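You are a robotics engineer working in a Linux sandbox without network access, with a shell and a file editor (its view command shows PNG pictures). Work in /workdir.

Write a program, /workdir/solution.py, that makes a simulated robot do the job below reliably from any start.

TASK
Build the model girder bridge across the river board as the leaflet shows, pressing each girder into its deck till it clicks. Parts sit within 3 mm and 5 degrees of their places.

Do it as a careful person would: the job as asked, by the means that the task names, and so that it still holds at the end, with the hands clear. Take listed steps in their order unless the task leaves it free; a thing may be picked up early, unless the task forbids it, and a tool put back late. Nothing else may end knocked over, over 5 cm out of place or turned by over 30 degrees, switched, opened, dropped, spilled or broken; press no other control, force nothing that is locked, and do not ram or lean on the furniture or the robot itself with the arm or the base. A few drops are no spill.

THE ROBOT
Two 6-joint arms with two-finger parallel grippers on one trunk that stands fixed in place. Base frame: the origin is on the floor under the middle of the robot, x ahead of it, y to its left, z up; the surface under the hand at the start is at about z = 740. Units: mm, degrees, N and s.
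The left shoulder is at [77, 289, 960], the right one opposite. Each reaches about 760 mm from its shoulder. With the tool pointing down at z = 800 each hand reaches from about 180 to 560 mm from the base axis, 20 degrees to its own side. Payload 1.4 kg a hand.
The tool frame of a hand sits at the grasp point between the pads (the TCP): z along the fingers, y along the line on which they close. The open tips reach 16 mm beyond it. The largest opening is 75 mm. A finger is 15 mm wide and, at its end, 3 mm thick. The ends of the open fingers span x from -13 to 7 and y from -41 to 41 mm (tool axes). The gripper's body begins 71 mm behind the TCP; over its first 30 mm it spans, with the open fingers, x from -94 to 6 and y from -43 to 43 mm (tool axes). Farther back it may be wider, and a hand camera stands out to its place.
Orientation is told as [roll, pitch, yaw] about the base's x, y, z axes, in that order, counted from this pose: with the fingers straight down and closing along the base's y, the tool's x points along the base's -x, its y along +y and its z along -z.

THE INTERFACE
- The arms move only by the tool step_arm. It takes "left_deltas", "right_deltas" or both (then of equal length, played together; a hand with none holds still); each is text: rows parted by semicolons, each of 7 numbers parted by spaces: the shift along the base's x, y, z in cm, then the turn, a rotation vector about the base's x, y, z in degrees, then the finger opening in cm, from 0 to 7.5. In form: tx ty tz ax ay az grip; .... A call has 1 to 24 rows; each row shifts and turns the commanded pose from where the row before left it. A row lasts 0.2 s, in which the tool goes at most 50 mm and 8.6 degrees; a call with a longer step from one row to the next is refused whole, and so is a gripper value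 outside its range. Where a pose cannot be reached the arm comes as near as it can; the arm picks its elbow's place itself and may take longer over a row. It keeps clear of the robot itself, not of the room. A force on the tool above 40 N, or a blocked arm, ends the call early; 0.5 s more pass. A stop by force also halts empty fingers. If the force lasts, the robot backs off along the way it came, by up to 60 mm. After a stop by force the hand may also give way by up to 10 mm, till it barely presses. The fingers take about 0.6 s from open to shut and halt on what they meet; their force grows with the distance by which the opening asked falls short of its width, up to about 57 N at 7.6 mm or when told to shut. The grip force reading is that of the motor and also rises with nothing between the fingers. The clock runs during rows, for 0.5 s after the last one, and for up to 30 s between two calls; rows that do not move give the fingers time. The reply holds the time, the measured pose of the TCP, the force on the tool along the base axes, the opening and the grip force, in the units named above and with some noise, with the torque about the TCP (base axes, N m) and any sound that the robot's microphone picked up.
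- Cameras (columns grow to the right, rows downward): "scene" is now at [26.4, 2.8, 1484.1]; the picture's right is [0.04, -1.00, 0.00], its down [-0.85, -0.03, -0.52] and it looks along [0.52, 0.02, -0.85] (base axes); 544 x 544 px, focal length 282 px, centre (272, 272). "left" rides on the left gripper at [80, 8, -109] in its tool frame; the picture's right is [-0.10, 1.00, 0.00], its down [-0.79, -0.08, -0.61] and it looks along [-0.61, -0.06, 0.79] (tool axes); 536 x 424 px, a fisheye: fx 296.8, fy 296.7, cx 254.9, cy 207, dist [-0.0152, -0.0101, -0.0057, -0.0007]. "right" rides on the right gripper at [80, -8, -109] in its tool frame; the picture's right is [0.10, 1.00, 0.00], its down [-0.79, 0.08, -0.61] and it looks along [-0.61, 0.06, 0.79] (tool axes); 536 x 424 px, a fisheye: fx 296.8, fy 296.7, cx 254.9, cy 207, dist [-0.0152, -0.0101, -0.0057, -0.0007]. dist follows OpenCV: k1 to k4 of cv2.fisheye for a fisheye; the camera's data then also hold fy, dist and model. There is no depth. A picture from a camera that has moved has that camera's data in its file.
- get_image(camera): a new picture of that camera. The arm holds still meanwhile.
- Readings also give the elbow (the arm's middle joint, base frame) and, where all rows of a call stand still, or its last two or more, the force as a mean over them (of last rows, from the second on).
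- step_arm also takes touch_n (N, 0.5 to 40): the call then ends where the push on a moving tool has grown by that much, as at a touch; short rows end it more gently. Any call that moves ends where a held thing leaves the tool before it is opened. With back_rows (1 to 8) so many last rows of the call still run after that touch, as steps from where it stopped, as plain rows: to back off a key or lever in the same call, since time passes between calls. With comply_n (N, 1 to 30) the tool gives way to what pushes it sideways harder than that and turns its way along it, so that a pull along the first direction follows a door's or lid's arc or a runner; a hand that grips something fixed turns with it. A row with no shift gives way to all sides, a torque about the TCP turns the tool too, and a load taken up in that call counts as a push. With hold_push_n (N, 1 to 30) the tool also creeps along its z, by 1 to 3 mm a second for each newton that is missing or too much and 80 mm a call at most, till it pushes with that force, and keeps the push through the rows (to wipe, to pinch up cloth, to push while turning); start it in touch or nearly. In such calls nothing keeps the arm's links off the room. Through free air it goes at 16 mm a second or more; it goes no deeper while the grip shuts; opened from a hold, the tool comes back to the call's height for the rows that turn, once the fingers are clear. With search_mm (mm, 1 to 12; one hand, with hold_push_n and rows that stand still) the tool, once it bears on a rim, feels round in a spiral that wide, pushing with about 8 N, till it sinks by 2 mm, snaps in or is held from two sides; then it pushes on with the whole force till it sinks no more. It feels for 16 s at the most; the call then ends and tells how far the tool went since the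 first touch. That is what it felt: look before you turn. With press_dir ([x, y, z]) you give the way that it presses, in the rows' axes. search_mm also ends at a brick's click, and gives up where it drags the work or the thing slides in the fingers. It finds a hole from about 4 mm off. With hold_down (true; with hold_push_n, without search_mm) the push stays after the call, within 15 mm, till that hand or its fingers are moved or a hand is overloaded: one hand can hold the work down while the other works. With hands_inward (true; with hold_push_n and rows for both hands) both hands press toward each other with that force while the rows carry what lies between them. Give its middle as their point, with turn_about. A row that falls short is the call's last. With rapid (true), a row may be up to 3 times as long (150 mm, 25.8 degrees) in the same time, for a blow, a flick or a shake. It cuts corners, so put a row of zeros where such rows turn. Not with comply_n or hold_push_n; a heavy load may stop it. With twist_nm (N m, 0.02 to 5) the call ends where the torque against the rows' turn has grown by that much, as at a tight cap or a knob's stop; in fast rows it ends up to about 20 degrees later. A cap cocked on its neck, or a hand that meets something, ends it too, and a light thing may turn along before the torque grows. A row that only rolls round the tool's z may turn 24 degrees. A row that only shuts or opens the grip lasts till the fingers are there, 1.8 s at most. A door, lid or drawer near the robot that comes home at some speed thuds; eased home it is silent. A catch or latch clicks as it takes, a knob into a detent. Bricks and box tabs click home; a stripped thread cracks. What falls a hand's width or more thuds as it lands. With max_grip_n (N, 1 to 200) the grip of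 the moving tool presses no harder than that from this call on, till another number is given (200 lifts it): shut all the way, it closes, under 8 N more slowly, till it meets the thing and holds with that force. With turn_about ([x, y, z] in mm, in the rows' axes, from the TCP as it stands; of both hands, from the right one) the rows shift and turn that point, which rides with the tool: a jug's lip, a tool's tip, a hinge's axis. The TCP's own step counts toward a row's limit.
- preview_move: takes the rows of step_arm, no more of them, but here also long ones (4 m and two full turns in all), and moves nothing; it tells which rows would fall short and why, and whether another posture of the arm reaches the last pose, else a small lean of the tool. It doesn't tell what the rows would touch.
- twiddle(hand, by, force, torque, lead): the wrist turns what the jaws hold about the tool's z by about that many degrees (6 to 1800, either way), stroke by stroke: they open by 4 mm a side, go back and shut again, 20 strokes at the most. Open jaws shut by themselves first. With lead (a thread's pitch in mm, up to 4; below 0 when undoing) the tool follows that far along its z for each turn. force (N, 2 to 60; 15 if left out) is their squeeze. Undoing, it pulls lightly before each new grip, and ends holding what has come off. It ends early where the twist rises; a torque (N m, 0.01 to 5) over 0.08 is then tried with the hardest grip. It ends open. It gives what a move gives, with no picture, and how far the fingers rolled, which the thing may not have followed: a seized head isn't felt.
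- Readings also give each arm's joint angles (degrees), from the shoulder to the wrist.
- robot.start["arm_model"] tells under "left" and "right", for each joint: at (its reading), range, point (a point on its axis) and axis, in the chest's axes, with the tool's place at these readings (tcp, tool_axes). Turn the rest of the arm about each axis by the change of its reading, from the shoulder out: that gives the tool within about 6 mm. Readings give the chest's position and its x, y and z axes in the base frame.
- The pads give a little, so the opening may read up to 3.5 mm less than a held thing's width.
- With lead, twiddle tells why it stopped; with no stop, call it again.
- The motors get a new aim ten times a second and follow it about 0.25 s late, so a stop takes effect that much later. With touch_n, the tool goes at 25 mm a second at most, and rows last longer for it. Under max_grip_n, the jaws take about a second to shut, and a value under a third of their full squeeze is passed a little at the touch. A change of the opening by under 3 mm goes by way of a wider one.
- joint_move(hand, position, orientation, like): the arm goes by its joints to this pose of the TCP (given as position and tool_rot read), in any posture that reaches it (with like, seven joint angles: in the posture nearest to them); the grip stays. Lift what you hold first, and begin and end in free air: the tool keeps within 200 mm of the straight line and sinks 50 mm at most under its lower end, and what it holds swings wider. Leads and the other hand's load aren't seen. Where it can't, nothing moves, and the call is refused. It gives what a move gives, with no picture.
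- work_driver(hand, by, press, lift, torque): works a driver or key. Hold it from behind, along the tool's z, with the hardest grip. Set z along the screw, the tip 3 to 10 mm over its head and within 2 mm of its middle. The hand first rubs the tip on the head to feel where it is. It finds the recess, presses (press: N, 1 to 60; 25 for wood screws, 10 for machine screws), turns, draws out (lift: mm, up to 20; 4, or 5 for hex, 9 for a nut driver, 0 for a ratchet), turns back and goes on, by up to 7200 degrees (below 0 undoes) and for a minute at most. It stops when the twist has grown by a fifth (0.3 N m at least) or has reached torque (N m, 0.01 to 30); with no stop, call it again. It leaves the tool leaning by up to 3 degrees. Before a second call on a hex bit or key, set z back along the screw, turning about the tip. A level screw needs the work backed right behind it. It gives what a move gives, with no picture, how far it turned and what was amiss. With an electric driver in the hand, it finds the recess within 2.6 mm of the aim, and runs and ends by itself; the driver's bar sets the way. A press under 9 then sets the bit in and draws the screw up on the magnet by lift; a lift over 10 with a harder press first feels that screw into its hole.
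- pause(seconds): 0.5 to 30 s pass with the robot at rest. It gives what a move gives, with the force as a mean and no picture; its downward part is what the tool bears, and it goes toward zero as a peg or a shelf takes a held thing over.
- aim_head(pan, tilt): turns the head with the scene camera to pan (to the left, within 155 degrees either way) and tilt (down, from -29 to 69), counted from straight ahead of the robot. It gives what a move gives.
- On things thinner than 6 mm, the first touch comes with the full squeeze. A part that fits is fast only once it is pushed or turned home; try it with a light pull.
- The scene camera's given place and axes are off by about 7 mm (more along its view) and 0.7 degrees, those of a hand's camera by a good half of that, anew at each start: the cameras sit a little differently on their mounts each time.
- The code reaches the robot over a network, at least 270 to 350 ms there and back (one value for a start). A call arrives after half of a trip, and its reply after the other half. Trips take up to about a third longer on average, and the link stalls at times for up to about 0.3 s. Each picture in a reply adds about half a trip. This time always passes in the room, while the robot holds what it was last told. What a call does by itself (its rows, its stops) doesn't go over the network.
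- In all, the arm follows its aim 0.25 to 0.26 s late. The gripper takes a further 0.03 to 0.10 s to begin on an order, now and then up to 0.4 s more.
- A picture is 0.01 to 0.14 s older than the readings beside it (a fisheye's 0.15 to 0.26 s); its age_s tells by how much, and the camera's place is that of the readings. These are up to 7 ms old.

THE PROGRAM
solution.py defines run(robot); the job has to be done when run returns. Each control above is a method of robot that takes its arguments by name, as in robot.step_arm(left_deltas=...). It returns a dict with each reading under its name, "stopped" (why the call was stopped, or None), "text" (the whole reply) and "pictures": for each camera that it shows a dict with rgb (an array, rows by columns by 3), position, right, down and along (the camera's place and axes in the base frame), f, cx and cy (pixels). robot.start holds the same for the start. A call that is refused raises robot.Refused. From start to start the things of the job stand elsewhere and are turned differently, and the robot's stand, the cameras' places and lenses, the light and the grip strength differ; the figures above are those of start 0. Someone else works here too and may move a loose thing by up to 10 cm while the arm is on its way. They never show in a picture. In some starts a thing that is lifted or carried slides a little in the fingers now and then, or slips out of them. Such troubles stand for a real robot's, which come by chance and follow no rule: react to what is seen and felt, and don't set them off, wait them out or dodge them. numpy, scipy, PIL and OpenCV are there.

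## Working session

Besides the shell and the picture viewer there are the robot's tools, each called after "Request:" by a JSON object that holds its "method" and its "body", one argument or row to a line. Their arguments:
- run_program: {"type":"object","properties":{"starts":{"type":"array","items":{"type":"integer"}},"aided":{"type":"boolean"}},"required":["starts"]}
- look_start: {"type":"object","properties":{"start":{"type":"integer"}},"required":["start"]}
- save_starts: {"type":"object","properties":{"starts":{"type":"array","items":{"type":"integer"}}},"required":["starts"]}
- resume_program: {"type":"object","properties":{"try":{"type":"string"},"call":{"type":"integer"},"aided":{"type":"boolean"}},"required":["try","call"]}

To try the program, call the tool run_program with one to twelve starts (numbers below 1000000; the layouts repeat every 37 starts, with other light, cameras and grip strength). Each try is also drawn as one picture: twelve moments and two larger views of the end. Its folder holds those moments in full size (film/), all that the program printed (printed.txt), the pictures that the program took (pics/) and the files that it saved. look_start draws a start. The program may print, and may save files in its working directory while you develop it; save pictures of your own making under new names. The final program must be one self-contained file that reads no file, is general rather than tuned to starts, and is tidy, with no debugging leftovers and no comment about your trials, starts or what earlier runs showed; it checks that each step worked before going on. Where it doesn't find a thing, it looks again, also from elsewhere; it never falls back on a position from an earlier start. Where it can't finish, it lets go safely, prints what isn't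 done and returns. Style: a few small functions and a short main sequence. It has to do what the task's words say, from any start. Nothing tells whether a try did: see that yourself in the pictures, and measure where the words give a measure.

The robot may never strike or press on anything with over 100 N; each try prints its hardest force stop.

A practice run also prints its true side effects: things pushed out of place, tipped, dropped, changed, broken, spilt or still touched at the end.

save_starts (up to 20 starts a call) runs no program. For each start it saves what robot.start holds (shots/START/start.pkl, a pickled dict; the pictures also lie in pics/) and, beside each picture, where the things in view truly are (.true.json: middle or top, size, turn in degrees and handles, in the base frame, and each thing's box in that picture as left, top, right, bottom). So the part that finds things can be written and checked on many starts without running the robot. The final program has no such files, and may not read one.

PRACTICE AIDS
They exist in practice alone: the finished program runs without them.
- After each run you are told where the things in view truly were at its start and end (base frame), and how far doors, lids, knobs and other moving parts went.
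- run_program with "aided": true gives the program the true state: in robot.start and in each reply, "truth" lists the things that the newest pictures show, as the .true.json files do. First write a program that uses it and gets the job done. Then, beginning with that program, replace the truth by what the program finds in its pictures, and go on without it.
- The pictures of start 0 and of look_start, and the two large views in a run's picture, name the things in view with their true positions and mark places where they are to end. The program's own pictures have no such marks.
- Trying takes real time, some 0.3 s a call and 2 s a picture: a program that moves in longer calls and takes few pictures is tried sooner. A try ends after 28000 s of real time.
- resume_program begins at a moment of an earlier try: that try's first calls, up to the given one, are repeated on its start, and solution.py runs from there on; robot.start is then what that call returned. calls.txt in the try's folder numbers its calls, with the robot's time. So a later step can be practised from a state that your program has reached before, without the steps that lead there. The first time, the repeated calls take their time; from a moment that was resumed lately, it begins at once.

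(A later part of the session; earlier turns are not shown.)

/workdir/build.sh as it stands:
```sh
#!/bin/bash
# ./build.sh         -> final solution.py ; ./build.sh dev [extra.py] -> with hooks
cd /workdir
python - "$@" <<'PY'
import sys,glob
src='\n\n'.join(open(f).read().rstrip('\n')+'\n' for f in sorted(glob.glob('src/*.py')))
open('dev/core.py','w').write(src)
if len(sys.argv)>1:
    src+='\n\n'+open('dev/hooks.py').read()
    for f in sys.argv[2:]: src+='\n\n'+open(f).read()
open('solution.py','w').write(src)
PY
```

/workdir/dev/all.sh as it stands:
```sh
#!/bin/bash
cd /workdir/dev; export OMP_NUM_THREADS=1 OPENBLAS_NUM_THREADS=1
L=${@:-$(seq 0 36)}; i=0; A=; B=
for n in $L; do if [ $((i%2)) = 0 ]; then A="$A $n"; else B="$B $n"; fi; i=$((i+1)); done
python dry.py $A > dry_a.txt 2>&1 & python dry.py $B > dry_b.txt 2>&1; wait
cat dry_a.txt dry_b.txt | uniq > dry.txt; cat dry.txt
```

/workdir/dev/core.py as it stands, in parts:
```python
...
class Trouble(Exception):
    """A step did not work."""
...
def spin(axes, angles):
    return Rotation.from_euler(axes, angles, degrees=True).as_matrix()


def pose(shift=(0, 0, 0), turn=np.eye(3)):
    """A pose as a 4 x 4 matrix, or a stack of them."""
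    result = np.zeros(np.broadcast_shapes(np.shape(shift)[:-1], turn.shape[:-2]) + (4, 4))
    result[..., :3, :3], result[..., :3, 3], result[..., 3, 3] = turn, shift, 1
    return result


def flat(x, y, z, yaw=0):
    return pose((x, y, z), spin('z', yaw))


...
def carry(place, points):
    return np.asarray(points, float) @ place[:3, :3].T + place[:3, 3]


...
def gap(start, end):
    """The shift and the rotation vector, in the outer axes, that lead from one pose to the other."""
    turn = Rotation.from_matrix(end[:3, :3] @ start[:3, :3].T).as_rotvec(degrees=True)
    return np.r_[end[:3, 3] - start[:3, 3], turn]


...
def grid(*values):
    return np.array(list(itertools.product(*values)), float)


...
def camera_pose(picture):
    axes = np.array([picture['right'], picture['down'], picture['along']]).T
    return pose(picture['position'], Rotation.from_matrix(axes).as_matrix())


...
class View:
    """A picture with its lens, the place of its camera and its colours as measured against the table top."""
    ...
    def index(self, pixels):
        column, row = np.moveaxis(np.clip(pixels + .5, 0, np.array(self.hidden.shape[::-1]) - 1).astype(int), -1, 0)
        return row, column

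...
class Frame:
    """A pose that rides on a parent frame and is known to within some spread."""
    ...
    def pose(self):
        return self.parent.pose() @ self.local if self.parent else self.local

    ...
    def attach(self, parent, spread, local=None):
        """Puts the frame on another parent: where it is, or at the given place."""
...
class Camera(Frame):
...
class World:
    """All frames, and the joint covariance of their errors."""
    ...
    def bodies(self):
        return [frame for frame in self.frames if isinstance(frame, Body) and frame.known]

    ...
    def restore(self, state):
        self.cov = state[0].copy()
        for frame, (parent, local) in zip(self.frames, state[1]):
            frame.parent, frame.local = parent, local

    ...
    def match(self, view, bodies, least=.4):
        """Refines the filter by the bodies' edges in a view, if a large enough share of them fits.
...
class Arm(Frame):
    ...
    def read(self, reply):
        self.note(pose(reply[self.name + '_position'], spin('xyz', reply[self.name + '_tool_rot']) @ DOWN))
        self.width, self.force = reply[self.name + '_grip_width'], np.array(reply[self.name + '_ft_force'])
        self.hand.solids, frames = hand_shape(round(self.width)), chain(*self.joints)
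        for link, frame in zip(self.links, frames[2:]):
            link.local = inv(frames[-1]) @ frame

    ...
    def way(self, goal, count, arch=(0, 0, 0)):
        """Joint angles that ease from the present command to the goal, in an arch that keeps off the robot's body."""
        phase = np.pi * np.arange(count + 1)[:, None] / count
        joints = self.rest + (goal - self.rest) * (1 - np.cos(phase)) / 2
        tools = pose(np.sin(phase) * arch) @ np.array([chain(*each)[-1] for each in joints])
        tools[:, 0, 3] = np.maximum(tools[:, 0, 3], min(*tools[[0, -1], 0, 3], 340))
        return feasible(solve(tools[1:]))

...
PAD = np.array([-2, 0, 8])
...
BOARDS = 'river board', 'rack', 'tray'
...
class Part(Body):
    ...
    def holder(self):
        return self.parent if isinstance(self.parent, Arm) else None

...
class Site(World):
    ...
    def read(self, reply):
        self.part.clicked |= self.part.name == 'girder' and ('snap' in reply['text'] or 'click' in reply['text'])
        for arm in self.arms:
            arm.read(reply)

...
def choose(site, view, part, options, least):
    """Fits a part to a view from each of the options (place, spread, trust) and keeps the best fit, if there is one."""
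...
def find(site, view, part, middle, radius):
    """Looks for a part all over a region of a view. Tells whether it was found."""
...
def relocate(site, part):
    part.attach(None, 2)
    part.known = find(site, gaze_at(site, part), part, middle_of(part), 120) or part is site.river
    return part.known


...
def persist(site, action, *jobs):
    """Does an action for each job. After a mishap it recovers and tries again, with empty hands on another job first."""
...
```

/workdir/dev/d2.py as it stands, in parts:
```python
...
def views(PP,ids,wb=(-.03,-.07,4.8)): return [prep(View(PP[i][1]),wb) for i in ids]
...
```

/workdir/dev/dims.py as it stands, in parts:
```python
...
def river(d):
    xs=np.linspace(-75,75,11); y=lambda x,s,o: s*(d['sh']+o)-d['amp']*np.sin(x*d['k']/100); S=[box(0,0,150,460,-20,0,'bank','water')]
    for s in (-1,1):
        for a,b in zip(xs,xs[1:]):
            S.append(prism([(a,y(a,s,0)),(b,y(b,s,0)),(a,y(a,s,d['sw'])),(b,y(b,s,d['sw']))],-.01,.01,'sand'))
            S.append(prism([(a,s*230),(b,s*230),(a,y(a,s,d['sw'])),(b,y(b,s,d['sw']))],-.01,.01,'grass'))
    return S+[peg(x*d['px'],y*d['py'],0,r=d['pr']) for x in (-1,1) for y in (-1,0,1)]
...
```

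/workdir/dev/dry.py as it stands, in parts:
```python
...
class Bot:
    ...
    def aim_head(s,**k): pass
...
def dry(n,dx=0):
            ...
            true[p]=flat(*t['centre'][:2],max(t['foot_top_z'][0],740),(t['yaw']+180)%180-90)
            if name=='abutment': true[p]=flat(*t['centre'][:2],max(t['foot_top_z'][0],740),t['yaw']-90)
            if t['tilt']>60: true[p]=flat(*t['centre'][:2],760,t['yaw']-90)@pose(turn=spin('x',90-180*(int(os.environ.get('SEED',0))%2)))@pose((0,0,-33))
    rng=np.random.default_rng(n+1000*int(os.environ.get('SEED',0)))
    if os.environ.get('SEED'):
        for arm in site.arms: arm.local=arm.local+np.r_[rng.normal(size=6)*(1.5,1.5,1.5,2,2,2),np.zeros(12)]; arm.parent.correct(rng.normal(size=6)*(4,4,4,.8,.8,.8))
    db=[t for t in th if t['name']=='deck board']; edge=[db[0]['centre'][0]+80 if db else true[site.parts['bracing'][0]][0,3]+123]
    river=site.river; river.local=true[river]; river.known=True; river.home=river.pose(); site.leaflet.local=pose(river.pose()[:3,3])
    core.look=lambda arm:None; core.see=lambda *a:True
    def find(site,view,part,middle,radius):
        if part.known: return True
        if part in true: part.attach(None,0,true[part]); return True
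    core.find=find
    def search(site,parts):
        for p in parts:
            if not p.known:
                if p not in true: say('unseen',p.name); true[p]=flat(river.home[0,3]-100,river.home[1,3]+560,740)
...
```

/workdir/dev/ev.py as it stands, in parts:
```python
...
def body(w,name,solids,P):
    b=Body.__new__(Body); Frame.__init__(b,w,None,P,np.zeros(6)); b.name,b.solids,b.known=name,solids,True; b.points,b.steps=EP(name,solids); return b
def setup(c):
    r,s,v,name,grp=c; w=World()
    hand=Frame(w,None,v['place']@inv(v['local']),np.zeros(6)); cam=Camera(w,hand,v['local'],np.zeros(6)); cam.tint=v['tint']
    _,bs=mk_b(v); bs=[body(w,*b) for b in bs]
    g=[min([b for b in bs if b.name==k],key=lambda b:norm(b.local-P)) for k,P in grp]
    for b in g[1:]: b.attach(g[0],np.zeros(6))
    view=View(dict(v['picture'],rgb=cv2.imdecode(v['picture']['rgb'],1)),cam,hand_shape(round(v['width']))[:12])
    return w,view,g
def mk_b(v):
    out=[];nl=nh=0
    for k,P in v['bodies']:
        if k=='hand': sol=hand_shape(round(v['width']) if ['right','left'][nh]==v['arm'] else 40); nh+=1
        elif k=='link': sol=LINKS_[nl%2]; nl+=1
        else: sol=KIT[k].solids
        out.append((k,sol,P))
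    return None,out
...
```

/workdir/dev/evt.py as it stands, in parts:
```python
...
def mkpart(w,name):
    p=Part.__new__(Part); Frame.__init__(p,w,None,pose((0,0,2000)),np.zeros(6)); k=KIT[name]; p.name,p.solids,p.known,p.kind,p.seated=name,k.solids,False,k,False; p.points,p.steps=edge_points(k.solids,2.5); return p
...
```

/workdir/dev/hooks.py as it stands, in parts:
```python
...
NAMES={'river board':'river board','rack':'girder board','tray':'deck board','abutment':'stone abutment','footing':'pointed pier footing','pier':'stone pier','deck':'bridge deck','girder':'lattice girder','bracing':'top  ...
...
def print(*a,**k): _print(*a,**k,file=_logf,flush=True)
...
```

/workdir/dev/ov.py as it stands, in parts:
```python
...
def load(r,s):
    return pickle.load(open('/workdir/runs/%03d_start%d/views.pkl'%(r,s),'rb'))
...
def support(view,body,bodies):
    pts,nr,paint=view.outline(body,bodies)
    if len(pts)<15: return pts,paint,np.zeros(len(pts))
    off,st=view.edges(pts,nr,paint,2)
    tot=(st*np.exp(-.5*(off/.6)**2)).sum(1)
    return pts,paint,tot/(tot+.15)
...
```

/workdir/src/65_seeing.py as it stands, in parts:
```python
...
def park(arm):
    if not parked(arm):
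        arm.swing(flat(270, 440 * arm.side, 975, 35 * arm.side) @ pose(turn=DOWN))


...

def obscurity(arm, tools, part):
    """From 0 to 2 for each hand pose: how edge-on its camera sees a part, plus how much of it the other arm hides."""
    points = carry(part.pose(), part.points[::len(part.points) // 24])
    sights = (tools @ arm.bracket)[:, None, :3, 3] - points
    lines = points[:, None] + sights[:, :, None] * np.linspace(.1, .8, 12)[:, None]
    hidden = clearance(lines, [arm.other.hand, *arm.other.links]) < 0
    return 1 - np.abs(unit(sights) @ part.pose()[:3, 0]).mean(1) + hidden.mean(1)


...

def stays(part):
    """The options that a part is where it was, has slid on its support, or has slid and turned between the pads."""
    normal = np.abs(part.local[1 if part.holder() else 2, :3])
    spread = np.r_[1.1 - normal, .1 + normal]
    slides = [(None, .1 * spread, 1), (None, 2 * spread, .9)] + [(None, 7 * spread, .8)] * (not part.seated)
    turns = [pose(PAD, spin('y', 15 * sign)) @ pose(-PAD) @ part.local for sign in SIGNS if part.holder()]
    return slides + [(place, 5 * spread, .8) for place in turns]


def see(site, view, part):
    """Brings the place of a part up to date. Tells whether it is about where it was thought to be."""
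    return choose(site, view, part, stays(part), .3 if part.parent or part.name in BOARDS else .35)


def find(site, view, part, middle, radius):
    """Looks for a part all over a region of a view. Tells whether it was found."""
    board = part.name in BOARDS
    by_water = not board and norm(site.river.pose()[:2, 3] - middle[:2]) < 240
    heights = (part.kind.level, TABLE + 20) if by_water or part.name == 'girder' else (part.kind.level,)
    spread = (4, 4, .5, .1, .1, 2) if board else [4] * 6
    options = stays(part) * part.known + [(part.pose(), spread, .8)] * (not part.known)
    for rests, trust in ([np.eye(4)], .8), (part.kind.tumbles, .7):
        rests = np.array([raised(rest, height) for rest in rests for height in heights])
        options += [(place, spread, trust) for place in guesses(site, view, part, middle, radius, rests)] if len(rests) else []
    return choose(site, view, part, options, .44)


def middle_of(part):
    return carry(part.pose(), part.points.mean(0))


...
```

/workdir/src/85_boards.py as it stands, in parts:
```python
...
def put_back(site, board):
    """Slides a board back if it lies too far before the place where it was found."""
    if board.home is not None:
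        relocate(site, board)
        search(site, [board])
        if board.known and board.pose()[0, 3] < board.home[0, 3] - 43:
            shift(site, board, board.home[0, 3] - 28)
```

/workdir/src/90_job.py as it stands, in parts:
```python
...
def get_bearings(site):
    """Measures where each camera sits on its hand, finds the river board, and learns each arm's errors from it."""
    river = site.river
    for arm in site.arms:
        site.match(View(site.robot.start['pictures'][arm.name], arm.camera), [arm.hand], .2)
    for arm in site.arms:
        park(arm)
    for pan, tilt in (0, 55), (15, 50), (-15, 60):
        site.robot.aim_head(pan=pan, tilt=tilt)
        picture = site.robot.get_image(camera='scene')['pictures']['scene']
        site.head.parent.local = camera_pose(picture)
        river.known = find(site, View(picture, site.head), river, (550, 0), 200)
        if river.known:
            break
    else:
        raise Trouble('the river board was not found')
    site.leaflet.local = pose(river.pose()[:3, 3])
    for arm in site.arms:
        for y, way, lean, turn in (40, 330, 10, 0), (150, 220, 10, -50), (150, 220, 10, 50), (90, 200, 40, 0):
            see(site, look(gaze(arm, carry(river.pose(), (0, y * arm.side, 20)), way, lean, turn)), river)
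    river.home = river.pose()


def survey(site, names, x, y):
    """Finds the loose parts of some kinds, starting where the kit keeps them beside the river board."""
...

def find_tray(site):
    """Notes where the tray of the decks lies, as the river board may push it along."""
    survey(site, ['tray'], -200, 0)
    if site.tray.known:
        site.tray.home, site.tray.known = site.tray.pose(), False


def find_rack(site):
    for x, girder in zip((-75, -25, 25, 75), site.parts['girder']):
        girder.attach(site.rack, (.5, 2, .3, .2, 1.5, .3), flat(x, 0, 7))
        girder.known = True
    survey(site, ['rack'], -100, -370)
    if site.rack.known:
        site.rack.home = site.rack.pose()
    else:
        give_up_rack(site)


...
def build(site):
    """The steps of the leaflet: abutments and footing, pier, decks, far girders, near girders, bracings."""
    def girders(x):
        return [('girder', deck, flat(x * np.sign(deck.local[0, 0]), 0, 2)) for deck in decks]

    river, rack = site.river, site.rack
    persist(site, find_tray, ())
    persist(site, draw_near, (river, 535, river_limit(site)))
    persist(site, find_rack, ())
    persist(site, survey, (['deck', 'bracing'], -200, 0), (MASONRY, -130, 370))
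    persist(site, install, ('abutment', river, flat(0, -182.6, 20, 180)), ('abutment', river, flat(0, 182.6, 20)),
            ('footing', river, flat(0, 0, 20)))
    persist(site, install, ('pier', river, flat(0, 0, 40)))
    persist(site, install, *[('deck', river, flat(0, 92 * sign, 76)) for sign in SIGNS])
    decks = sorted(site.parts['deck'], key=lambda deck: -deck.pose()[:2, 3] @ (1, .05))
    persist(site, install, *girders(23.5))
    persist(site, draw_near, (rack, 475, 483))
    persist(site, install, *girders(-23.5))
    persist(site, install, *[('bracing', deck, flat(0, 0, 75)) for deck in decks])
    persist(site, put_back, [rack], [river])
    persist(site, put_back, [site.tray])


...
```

View /workdir/v/a.png

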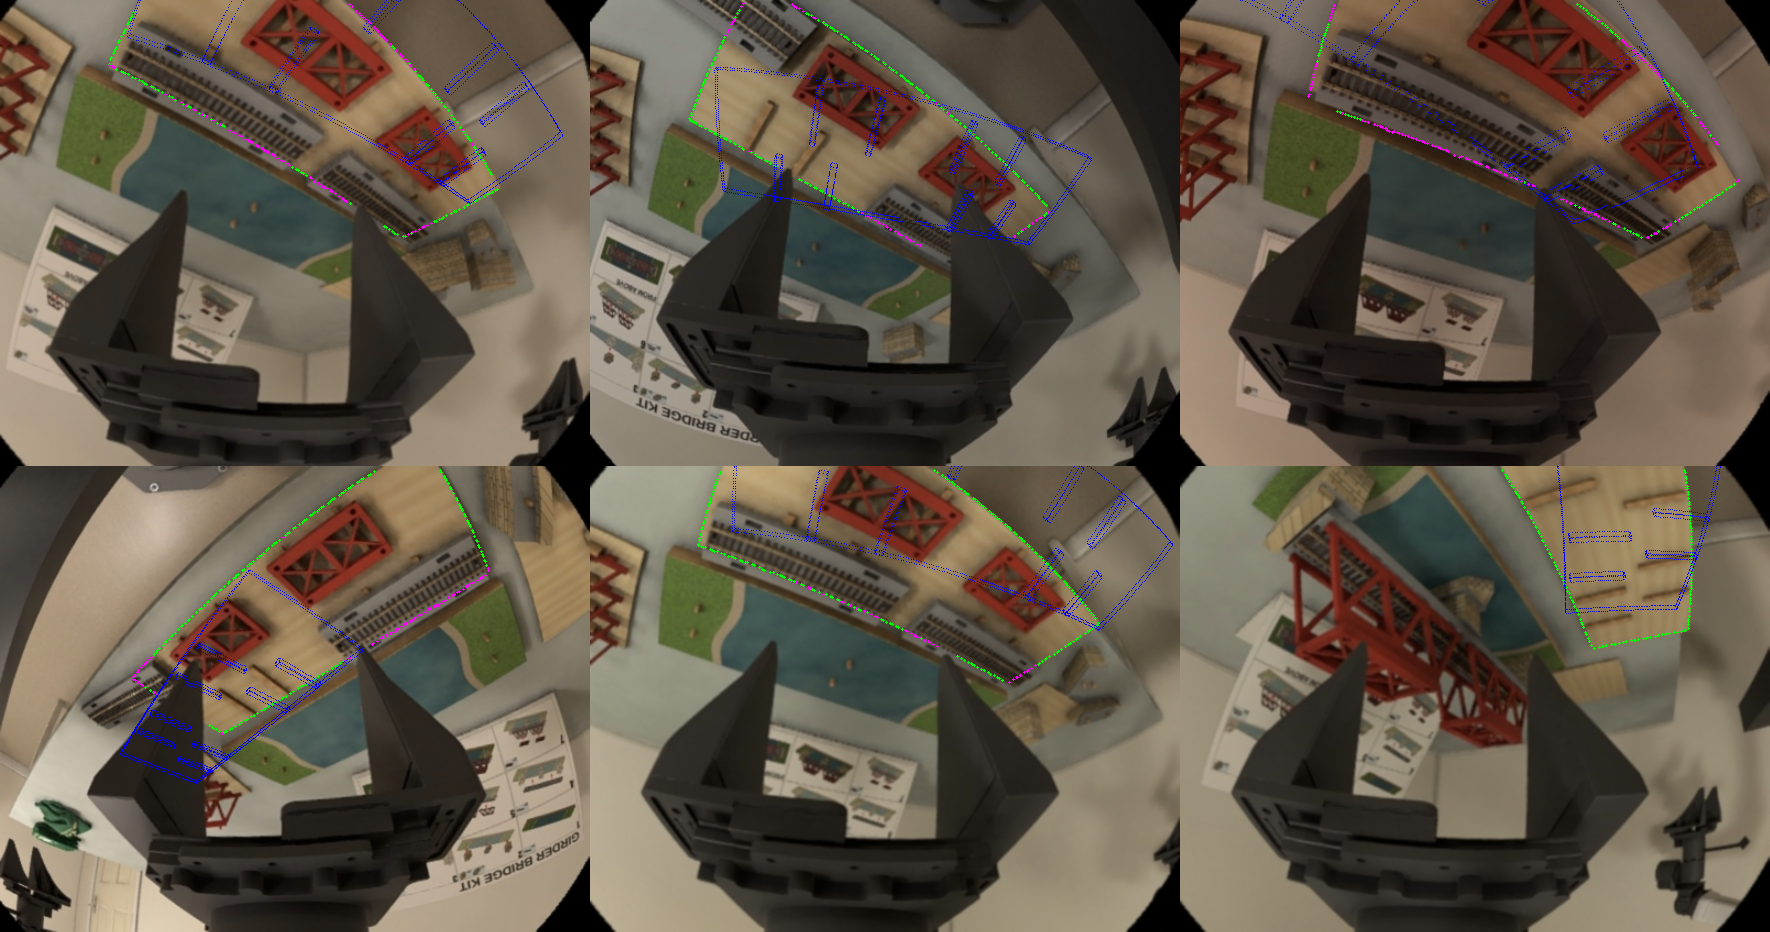

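```bash
cd /workdir/dev; cat > evt3.py <<'E'
from ev import *
exec(open('evt.py').read().split('if len(sys.argv)')[0])
ims=[]
for d in sorted(glob.glob('/workdir/runs/02[2-9]_start*')):
    r,s=int(d.split('/')[-1][:3]),int(d.split('start')[1])
    if not os.path.exists(d+'/views.pkl'): continue
    V=[v for v in load(r,s) if 'bodies' in v and not v['arm']]
    if not V: continue
    v=V[0]; T=[t for t in v['truth'] if t['name']=='deck board']; R=[t for t in v['truth'] if t['name']=='river board']
    w=World(); cam=Camera(w,Frame(w,None,v['place']@inv(v['local']),np.zeros(6)),v['local'],np.zeros(6)); cam.tint=v['tint']
    bs=[body(w,*b) for b in mk_b(dict(v,width=75))[1]]; w.river=[b for b in bs if b.name=='river board'][0]
    rgb=v['picture']['rgb']; view=View(dict(v['picture'],rgb=cv2.imdecode(rgb,1) if rgb.ndim<3 else rgb),cam)
    w.obstacles=lambda *but:[b for b in w.bodies() if b not in but and b.name not in('hand','link')]
    off=(w.river.pose()[:3,3]-R[0]['centre'])[:2]; tr=T[0]['centre'][:2]+off if T else 0
    out=[]
    for mode in 'find','prior','far':
        p=mkpart(w,'tray'); P=flat(*(w.river.pose()[:2,3]-(200,0)),740)
        if mode=='far' and T: P=flat(*(tr+np.random.choice((-1,1),2)*(40,20)),740)
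        if mode=='find': ok=find(w,view,p,P[:2,3],60)
        else: ok=choose(w,view,p,[(P,(20,15,.5,.1,.1,3),1)],.3)
        sup=w.match(view,[p],0)/max(len(w.support),1) if ok else 0
        out.append('%s %s %.2f'%(mode,(p.pose()[:2,3]-tr).round() if ok else '-',sup))
    print(r,s,*out,sep=' | ')
    if len(ims)<6 and r==27:
        im=np.clip(view.rgb,0,255).astype('u1')[150:450,100:450]; ims.append(cv2.resize(im,None,fx=1.7,fy=1.7))
cv2.imwrite('/workdir/v/a.png',np.vstack([np.hstack(ims[:3]),np.hstack(ims[3:])])[...,::-1])
E
python evt3.py
```

```text
22 | 1 | find - 0.00 | prior [449.  25.] 0.60 | far [449.  25.] 0.60
23 | 1 | find - 0.00 | prior [439.  40.] 0.58 | far [439.  40.] 0.58
23 | 26 | find - 0.00 | prior [-2.  1.] 0.61 | far [-64.  -3.] 0.53
23 | 4 | find - 0.00 | prior - 0.00 | far - 0.00
23 | 5 | find - 0.00 | prior [394. -26.] 0.58 | far [394. -26.] 0.58
24 | 1 | find - 0.00 | prior [454.  26.] 0.61 | far [454.  26.] 0.61
24 | 24 | find - 0.00 | prior [449.  35.] 0.54 | far [449.  35.] 0.54
24 | 26 | find - 0.00 | prior [-2.  1.] 0.60 | far [-64.  -3.] 0.56
24 | 5 | find - 0.00 | prior [394. -27.] 0.60 | far [394. -27.] 0.59
25 | 24 | find - 0.00 | prior [449.  21.] 0.56 | far [449.  21.] 0.56
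25 | 26 | find - 0.00 | prior [-2.  3.] 0.62 | far - 0.00
25 | 31 | find - 0.00 | prior [0. 0.] 0.62 | far [0. 0.] 0.62
25 | 9 | find - 0.00 | prior [441. -71.] 0.57 | far [441. -71.] 0.57
26 | 10 | find - 0.00 | prior [401.  34.] 0.61 | far [401.  34.] 0.61
26 | 26 | find - 0.00 | prior [-1.  2.] 0.64 | far [-1.  2.] 0.63
26 | 31 | find - 0.00 | prior [1. 0.] 0.64 | far [-59.   1.] 0.55
26 | 9 | find - 0.00 | prior [448. -72.] 0.53 | far [448. -72.] 0.54
27 | 1 | find - 0.00 | prior [440.  26.] 0.59 | far [440.  26.] 0.59
27 | 17 | find - 0.00 | prior [382.  -9.] 0.55 | far [382.  -9.] 0.56
27 | 24 | find - 0.00 | prior [425.  22.] 0.52 | far [425.  22.] 0.52
27 | 26 | find - 0.00 | prior [-2.  0.] 0.62 | far [-63.  -4.] 0.54
27 | 3 | find - 0.00 | prior [-1. -3.] 0.62 | far [-1. -3.] 0.62
27 | 5 | find - 0.00 | prior [395. -24.] 0.59 | far [395. -24.] 0.59
27 | 8 | find - 0.00 | prior [-1.  1.] 0.58 | far [-1.  1.] 0.58
27 | 9 | find - 0.00 | prior [450. -72.] 0.57 | far [450. -72.] 0.57
```

View /workdir/v/a.png

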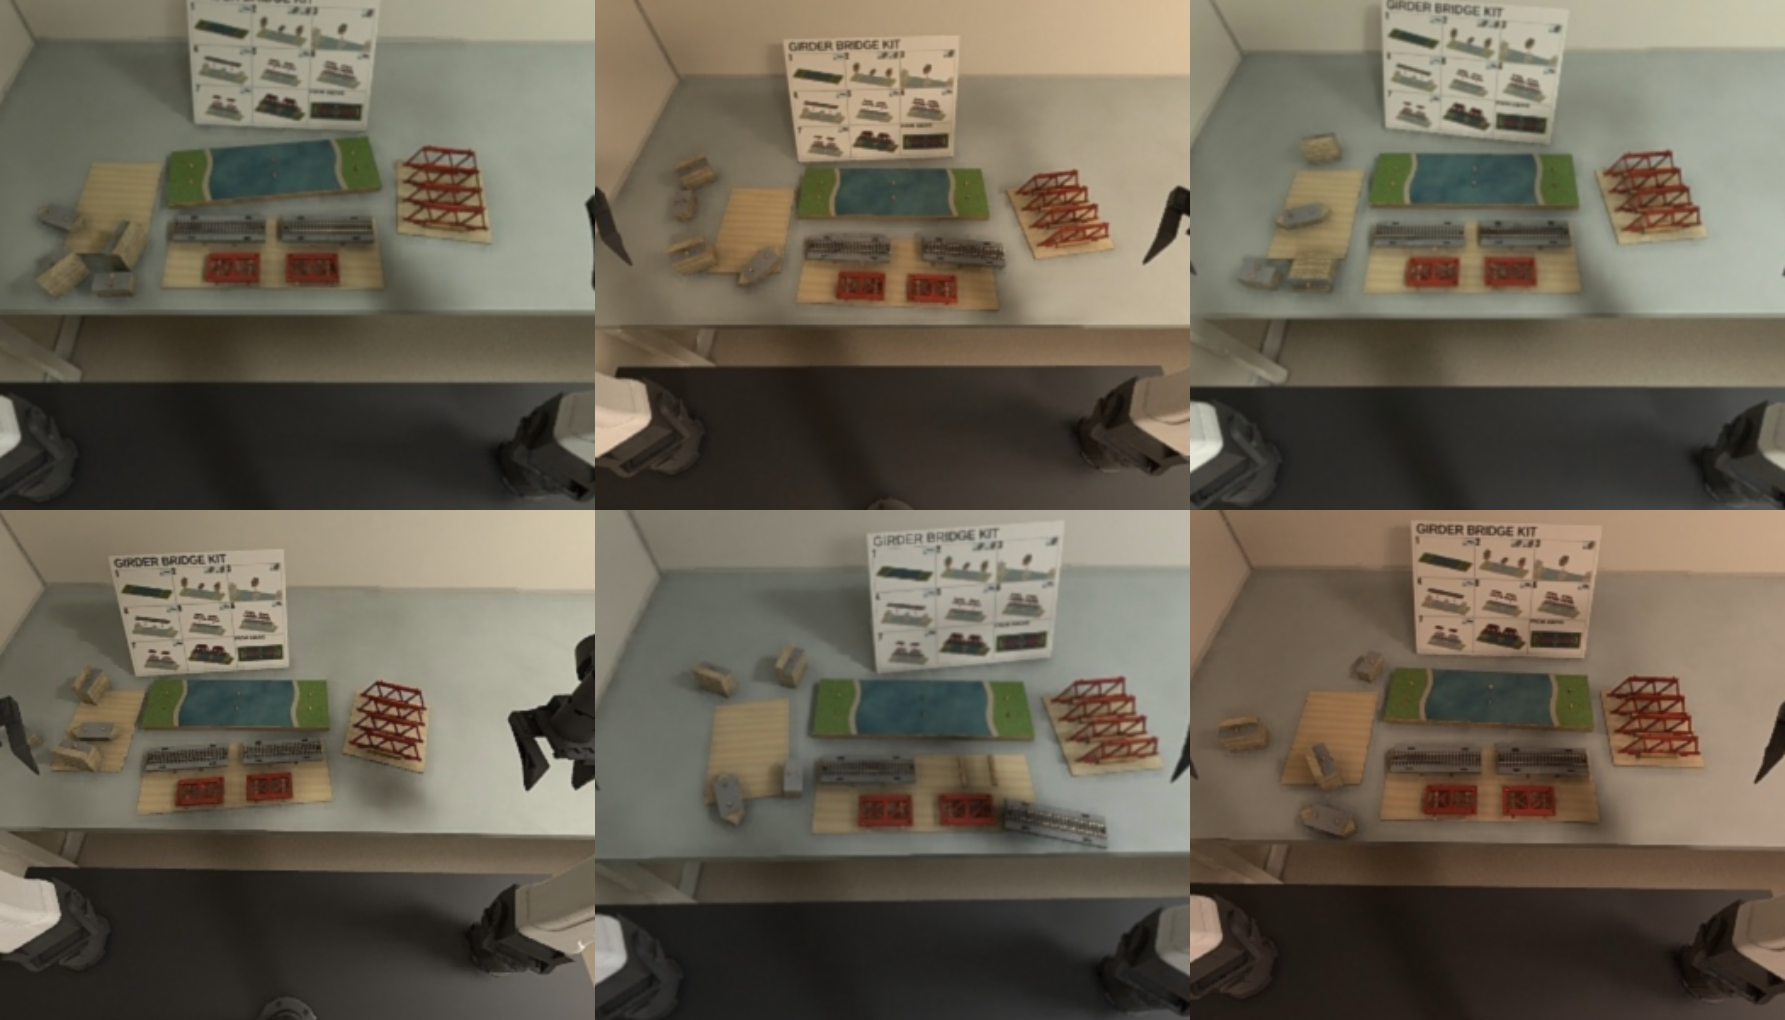

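```bash
cd /workdir; python - <<'E'
def sub(f,a,b,n=1):
    p=f if '/' in f else 'src/'+f; s=open(p).read(); assert s.count(a)==n,(f,a,s.count(a)); open(p,'w').write(s.replace(a,b))
sub('65_seeing.py','''def obscurity(''','''def overviews(site):
    """Views of the head's camera in several directions, with the arms out of the way."""
    for arm in site.arms:
        park(arm)
    for pan, tilt in (0, 55), (15, 50), (-15, 60):
        site.robot.aim_head(pan=pan, tilt=tilt)
        picture = site.robot.get_image(camera='scene')['pictures']['scene']
        site.head.parent.local = camera_pose(picture)
        yield View(picture, site.head)


def obscurity(''')
sub('65_seeing.py','''def middle_of(part):''','''def spot_tray(site):
    """Looks for the tray of the decks, before the river board. As parts may cover it, only its edges count."""
    options = [(pose(site.river.pose()[:3, 3] - (way, 0, 0)), (15, 15, .5, .1, .1, 3), 1) for way in (170, 200, 230)]
    return any(choose(site, view, site.tray, options, .4) for view in overviews(site))


def middle_of(part):''')
s=open('src/90_job.py').read()
a=s[s.index("    for arm in site.arms:\n        park(arm)\n    for pan"):s.index("        raise Trouble('the river board was not found')")]
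sub('90_job.py',a,'''    river.known = any(find(site, view, river, (550, 0), 200) for view in overviews(site))
    if not river.known:
''')
a=s[s.index("def find_tray"):s.index("def find_rack")]
sub('90_job.py',a,'')
sub('90_job.py',"    persist(site, find_tray, ())\n","")
sub('90_job.py',"    river.home = river.pose()\n","    river.home = river.pose()\n    if spot_tray(site):\n        site.tray.home = site.tray.pose()\n")
sub('90_job.py','finds the river board, and learns each arm\'s errors from it.','finds the boards, and learns each arm\'s errors from the river board.')
sub('85_boards.py',"        relocate(site, board)\n","        board.known = spot_tray(site) if board is site.tray else relocate(site, board)\n")
sub('dev/dry.py',"    core.look=lambda arm:None;","""    tray=site.tray; tray.home=flat(edge[0]-80,db[0]['centre'][1] if db else river.home[1,3],740)
    def spot_tray(site):
        for arm in site.arms: park(arm)
        tray.attach(None,0,flat(edge[0]-80,tray.home[1,3],740)); return True
    core.spot_tray=spot_tray; core.relocate=lambda site,part:True
    core.look=lambda arm:None;""")
E
./build.sh dev; cd dev; cat > evh.py <<'E'
from ev import *
exec(open('evt.py').read().split('if len(sys.argv)')[0])
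def trial(r,s,n0,n1,name):
    V={v['no']:v for v in load(r,s)}; v0,v=V[n0],V[n1]
    P0=[f for f in v0['fits'] if f[0]==name][-1][2][0][1]; local=inv(v0['place']@inv(v0['local']))@P0
    P1=[f for f in v['fits'] if f[0]==name][-1][2][0][1]
    w,view,g=setup((r,s,v,name,[(name,P1)])); g[0].known=False
    p=mkpart(w,name); hand=view.camera.parent; p.holder=lambda:hand; p.attach(hand,1.5,local); p.known=True; w.river=None
    log=[]; m0=World.match
    def mm(s,*a): q=m0(s,*a); log.append('%.2f/%d'%(s.support.mean(),q)); return q
    World.match=mm; ok=see(w,view,p); World.match=m0
    c=carry(p.pose(),np.mean([np.min([s.low for s in p.solids],0),np.max([s.high for s in p.solids],0)],0))
    t=min([t for t in v['truth'] if t['name']==NAMES[name]],key=lambda t:norm(c-t['centre']))
    d=p.local@inv(local)
    print(r,s,n1,name,ok,log,'pad slide',carry(d,PAD)-PAD,gap(np.eye(4),d)[3:],'err',c-t['centre'],t['tilt'])
for seed in 0,1,2:
    core.RANDOM=np.random.default_rng(seed)
    trial(27,8,236,240,'pier'); trial(27,8,236,243,'pier')
trial(27,1,210,214,'abutment')
E
python evh.py; grep -n -B8 '#586' ../runs/025_start31/log.txt | cut -c1-120
```

```text
27 8 240 pier True ['0.23/-5', '0.24/-4', '0.41/11', '0.39/8', '0.35/4'] pad slide [13.7 -1.3  0.6] [-1.1 -7.7 -0.2] err [ 7.   1.6 14.7] 8
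27 8 243 pier False ['0.16/-10', '0.19/-7', '0.28/-1', '0.24/-6', '0.15/-9'] pad slide [-0.  0. -0.] [-0.  0.  0.] err [19.7  0.6 16.3] 22
27 8 240 pier True ['0.23/-5', '0.24/-4', '0.41/11', '0.40/8', '0.35/4'] pad slide [13.6 -1.3  0.9] [-1.1 -7.6 -0.2] err [ 7.2  1.6 14.5] 8
27 8 243 pier False ['0.17/-10', '0.19/-8', '0.28/-2', '0.24/-5', '0.15/-9'] pad slide [-0.  0. -0.] [-0.  0.  0.] err [19.7  0.6 16.3] 22
27 8 240 pier True ['0.23/-5', '0.24/-4', '0.41/11', '0.39/8', '0.24/-3'] pad slide [13.8 -1.3  0.4] [-1.1 -7.8 -0.2] err [ 6.8  1.6 14.9] 8
27 8 243 pier False ['0.17/-9', '0.20/-7', '0.28/-2', '0.24/-5', '0.16/-8'] pad slide [-0.  0. -0.] [-0.  0.  0.] err [19.7  0.6 16.3] 22
27 1 214 abutment True ['0.46/14', '0.36/5', '0.50/22', '0.46/12', '0.49/21'] pad slide [ 1.  -0.1  0.8] [ 0.2 -0.6  0.4] err [ 1.9 -0.7  3.6] 3
480-  move left 579 calls 1 miss [1 0 1.5 -0.3 -0.6 0.1] F [7.7 0.4 0.1] q3 -48
481-  move left 580 calls 1 miss [0.1 -0.6 1.5 -0.1 -0.1 0] F [8.3 -0.1 -0.8] q3 -47
482-  move left 581 calls 1 miss [0.1 -0.6 -0.6 -0.1 -0.1 0] F [7.5 0.5 -0.7] q3 -47
483-  #583 river board ok 0.62/351 0.62/352 0.62/351 d[0.1 0 0 0 0 0] err[-12.6 1 -0.6 -0.4]
484-  #583 deck ok 0.60/167 0.60/169 d[0 -0.1 0 0 0 0] err[-11.6 0.5 -0.2 -0.5]
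485-  #583 girder ok 0.74/151 0.75/153 0.75/154 d[1.5 0.2 1.7 0 -0.3 0] err[-12.5 0.3 0.4 -0.3]
486-   miss 583 [-2.9 1.2 9.1 0.2 1.2 0.2] [7.4 1 2.5]
487-   settle 2 False [1.5 -0.5]
488:  #586 river board ok 0.57/281 0.57/281 0.57/282 d[0.1 -0.2 -0.1 0 0 -0.1] err[-12.6 0.9 -0.7 -0.5]
489-  #587 river board ok 0.41/132 0.68/432 0.68/432 d[-8.4 0.2 -15.5 1.2 1.8 -0.4] err[-12.8 -3 -0.9 -0.7]
490:  #586 deck ok 0.49/111 0.48/107 d[-0.4 2.9 0.3 0.1 0.1 0.2] err[-10.4 0.2 -0.3 -0.6]
491-  #587 deck ok 0.71/82 0.72/83 d[0 -0.1 0.1 0 0 0] err[-10.4 0.1 -0.3 -0.7]
492:  #586 girder ok 0.12/-57 0.15/-49 0.72/135 d[2.2 18.2 3.7 14.6 -1.6 -1.3] err[-12 0.2 0.1 -1.3]
```

```bash
cd /workdir/dev; cat > evh2.py <<'E'
from ev import *
exec(open('evt.py').read().split('if len(sys.argv)')[0])
def trial(r,s,n0,n1,name):
    V={v['no']:v for v in load(r,s)}; v0,v=V[n0],V[n1]
    P0=[f for f in v0['fits'] if f[0]==name][-1][2][0][1]; local=inv(v0['place']@inv(v0['local']))@P0
    P1=[f for f in v['fits'] if f[0]==name][-1][2][0][1]
    w,view,g=setup((r,s,v,name,[(name,P1)])); g[0].known=False
    p=mkpart(w,name); hand=view.camera.parent; p.holder=lambda:hand; p.known=True; w.river=None; out=[]
    for x,z,a in grid((-8,0,8,16),(0,8,16),(-15,0,15)):
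        p.attach(hand,(3,.5,3,.5,3,.5),pose(PAD+(x,0,z),spin('y',a))@pose(-PAD)@local); m=w.match(view,[p],.3); d=p.local@inv(local)
        c=carry(p.pose(),np.mean([np.min([s.low for s in p.solids],0),np.max([s.high for s in p.solids],0)],0))
        t=min([t for t in v['truth'] if t['name']==NAMES[name]],key=lambda t:norm(c-t['centre']))
        out.append([m,100*w.support.mean(),x,z,a,*(carry(d,PAD)-PAD),gap(np.eye(4),d)[4],*(c-t['centre'])])
    out=np.array(out); print(out[np.argsort(-out[:,0])][:6]); print('gravity in tool',hand.pose()[2,:3]*-1)
trial(27,8,236,240,'pier'); trial(27,8,236,243,'pier')
E
python evh2.py
```

```text
[[43.  76.2 16.  16.  15.  16.1 -1.3 10.1 13.8  8.7  1.8 -1.7]
 [42.4 75.6 16.   8.  15.  16.3 -1.2  9.6 13.9  8.3  1.9 -1.4]
 [42.4 75.6  8.  16.  15.  16.  -1.3 10.3 13.8  8.9  1.8 -1.8]
 [42.1 75.8 16.   0.  15.  16.5 -1.2  9.2 14.   7.9  1.9 -1.2]
 [18.1 51.8  8.   8.  15.  12.6 -1.2  7.9 18.8 10.4  1.7  0.3]
 [17.6 48.6 16.   8.   0.  14.6 -1.2  6.   3.2  8.7  1.8  6. ]]
gravity in tool [ 0.4 -0.   0.9]
[[ 27.3  64.1  16.   16.   15.   17.   -1.2   8.8  14.2   3.2  -1.3   0.1]
 [ 27.   63.7  16.    8.   15.   17.3  -1.2   8.1  14.3   2.7  -1.3   0.6]
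 [ 25.4  61.7  16.    0.   15.   17.8  -1.1   7.4  14.4   2.1  -1.2   1.2]
 [ 10.5  41.2   8.   16.   15.   13.5  -1.   14.8  12.9   8.1  -1.2  -4.8]
 [  8.   38.8   8.    8.   15.   14.1  -1.2   9.9  16.    5.9  -1.3  -1. ]
 [ -2.8  27.1   8.   16.  -15.    8.    0.   16.  -15.   15.8   0.3   3.8]]
gravity in tool [0.2 0.  1. ]
```

```bash
cd /workdir; python - <<'E'
def sub(f,a,b,n=1):
    p=f if '/' in f else 'src/'+f; s=open(p).read(); assert s.count(a)==n,(f,a,s.count(a)); open(p,'w').write(s.replace(a,b))
s=open('src/65_seeing.py').read()
a=s[s.index("def stays(part):"):s.index("def find(site")]
sub('65_seeing.py',a,'''def stays(part):
    """The options that a part is where it was, or has slid a little on its support or between the pads."""
    normal = np.abs(part.local[1 if part.holder() else 2, :3])
    spread = np.r_[1.1 - normal, .1 + normal]
    return [(None, .1 * spread, 1), (None, 2 * spread, .9)] + [(None, 7 * spread, .8)] * (not part.seated)


def slips(site, view, part):
    """The options that a held part has slid far and turned, unless it still fits where it was."""
    state, spread = site.state(), stays(part)[-1][1]
    still = not part.holder() or site.match(view, [part], .3) > 0
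    site.restore(state)
    changes = [] if still else grid((-13, 0, 13), [0], (-2, 11), (-14, 0, 14))
    return [(pose(PAD + change[:3], spin('y', change[3])) @ pose(-PAD) @ part.local, .6 * spread, .75) for change in changes]


def see(site, view, part):
    """Brings the place of a part up to date. Tells whether it is about where it was thought to be."""
    least = .3 if part.parent or part.name in BOARDS else .35
    return choose(site, view, part, stays(part) + slips(site, view, part), least)


''')
E
./build.sh dev; cd dev; sed -i "s/^trial(27,1,210,214,'abutment')/trial(25,31,583,586,'girder'); trial(27,26,514,517,'girder')/; s/print(r,s,n1,name,ok,log,/print(r,s,n1,name,ok,sorted(log)[-4:],len(log),/" evh.py; time python evh.py
```

```text
27 8 240 pier True ['0.44/12', '0.48/17', '0.75/42', '0.76/42'] 22 pad slide [16.2 -1.2  9.9] [-0.5 13.9 -0.2] err [ 8.5  1.9 -1.6] 8
27 8 243 pier True ['0.27/-3', '0.29/-1', '0.61/25', '0.64/27'] 22 pad slide [17.3 -1.2  8.1] [-0.5 14.3 -0.3] err [ 2.7 -1.3  0.6] 22
27 8 240 pier True ['0.48/16', '0.49/18', '0.75/42', '0.76/42'] 22 pad slide [16.2 -1.2  9.9] [-0.5 13.9 -0.2] err [ 8.5  1.9 -1.6] 8
27 8 243 pier True ['0.27/-3', '0.43/12', '0.61/25', '0.64/27'] 22 pad slide [17.3 -1.2  8.1] [-0.5 14.3 -0.3] err [ 2.7 -1.3  0.6] 22
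27 8 240 pier True ['0.48/17', '0.49/18', '0.75/42', '0.76/42'] 22 pad slide [16.2 -1.2  9.9] [-0.5 13.9 -0.2] err [ 8.5  1.9 -1.6] 8
27 8 243 pier True ['0.27/-2', '0.28/-1', '0.61/25', '0.64/27'] 22 pad slide [17.3 -1.2  8.2] [-0.5 14.3 -0.3] err [ 2.7 -1.3  0.5] 22
25 31 586 girder True ['0.27/-7', '0.29/-1', '0.40/27', '0.73/136'] 22 pad slide [ -4.8 -17.4  -4.7] [-3.3  4.8  1.5] err [-11.2   0.5  -0.5] 4
27 26 517 girder True ['0.52/70', '0.52/70', '0.54/75', '0.56/84'] 4 pad slide [-1.5  3.3 -3.1] [1.9 2.3 0.9] err [-0.8  6.1  0.3] 3
real	0m12.939s
user	0m19.910s
sys	0m0.601s
```

```bash
cd /workdir; ./build.sh dev; time dev/all.sh 9 24 1 21 26 3 4 25 28 36 0 2 | cut -c1-420
```

```text
9 x647 riv R17 drag-104 drag+13 abu L11 abu R1 abu L25 abu L2 foo L16 pie R3 dec R2 dec R11 gir R22 gir L7 (h13) gir R7 rac R2 drag-90 drag+13 gir R6 rac R1 drag-28 gir R4 bra R23 bra R12 rac R2 drag+77 riv R13 drag+63 tra R8 drag+19 | rows 2457 cpu 33
1 x635 riv L17 drag-98 drag+13 abu L11 abu R0 abu L14 abu L0 foo L6 pie L4 dec R8 dec L5 gir R16 gir L3 (h) gir R19 gir L4 (h13) rac R2 drag-94 drag+13 gir R4 gir R24 gir L2 (h) bra L24 bra L7 rac R1 drag+53 riv L14 drag+57 tra L8 drag+25 | rows 2576 cpu 34
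26 x584 riv L7 drag-62 drag+13 abu L13 abu R3 abu L2 foo L2 pie L1 dec L4 dec L2 gir R35 gir L17 (h) gir R8 rac R1 drag-52 drag+13 gir R21 gir L4 (h) gir R3 bra L7 bra L10 riv L13 drag+21 | rows 2213 cpu 36
4 x452 abu L10 abu R0 abu L1 foo L7 pie L0 dec R1 dec L1 gir R2 gir R1 gir R1 gir R1 bra L14 bra R13 | rows 1942 cpu 40
28 x570 riv L6 drag-51 drag+13 abu L2 abu L11 foo L3 pie L0 dec L4 dec L2 gir R35 gir L16 (h) gir R8 rac R2 drag-44 drag+13 gir R22 gir L8 (h) gir R3 bra L7 bra L10 | rows 2055 cpu 39
0 x565 riv R10 drag-43 drag+13 abu L11 abu R0 abu L8 foo L3 pie L2 dec R4 dec L2 gir R12 gir R2 rac R1 drag-51 drag+13 gir R5 gir R1 bra L4 bra R8 | rows 2095 cpu 39
24 x626 riv L17 drag-86 drag+13 abu L38 abu L11 abu R0 abu L37 abu R14 (h) abu L0 foo L4 pie L3 dec R5 dec L2 gir R29 gir L9 (h) gir R5 rac R2 drag-99 drag+13 gir R17 gir L2 (h) gir R3 bra L6 bra R12 rac R1 drag+58 riv L13 drag+45 tra L8 drag+22 | rows 2764 cpu 35
21 x638 riv L17 drag-98 drag+13 abu L15 abu R3 abu L27 abu L0 foo L4 pie L2 dec R6 dec L2 rac R35 drag-28 gir R33 gir L8 (h) gir R8 rac R2 drag-67 drag+13 gir R19 gir L2 (h13) gir R9 bra L5 bra R12 rac R1 drag+54 riv L13 drag+57 tra L8 drag+36 | rows 2604 cpu 34
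3 x579 riv R8 drag-51 drag+13 abu L17 abu R2 abu L14 foo L15 pie R8 dec R2 dec R10 gir R7 gir R3 rac R2 drag-53 drag+13 gir R2 gir R1 bra L15 bra R3 | rows 2079 cpu 36
25 x581 riv L8 drag-56 drag+13 abu L6 abu L5 foo L2 pie L1 dec L5 dec L3 gir R36 gir L15 (h) gir R6 rac R2 drag-60 drag+13 gir R20 gir L4 (h) gir R5 bra L6 bra R10 rac R1 drag+19 | rows 2037 cpu 35
36 x531 riv L3 drag-21 drag+13 abu L1 abu L13 abu L1 foo L3 pie L1 dec L3 dec L3 gir R34 gir L15 (h) gir R6 gir L16 gir R1 bra L7 bra L7 | rows 2018 cpu 38
2 x472 abu L10 abu R0 abu L2 foo L15 foo L2 pie L0 dec L1 dec L1 gir L1 gir L5 gir R0 gir R17 gir L3 (h) bra L4 bra L2 | rows 2066 cpu 44
real	4m3.849s
user	7m18.143s
sys	0m16.267s
```

```bash
cd /workdir; cp -r src dev/src_028; ./build.sh dev
```

```text
(no output)
```

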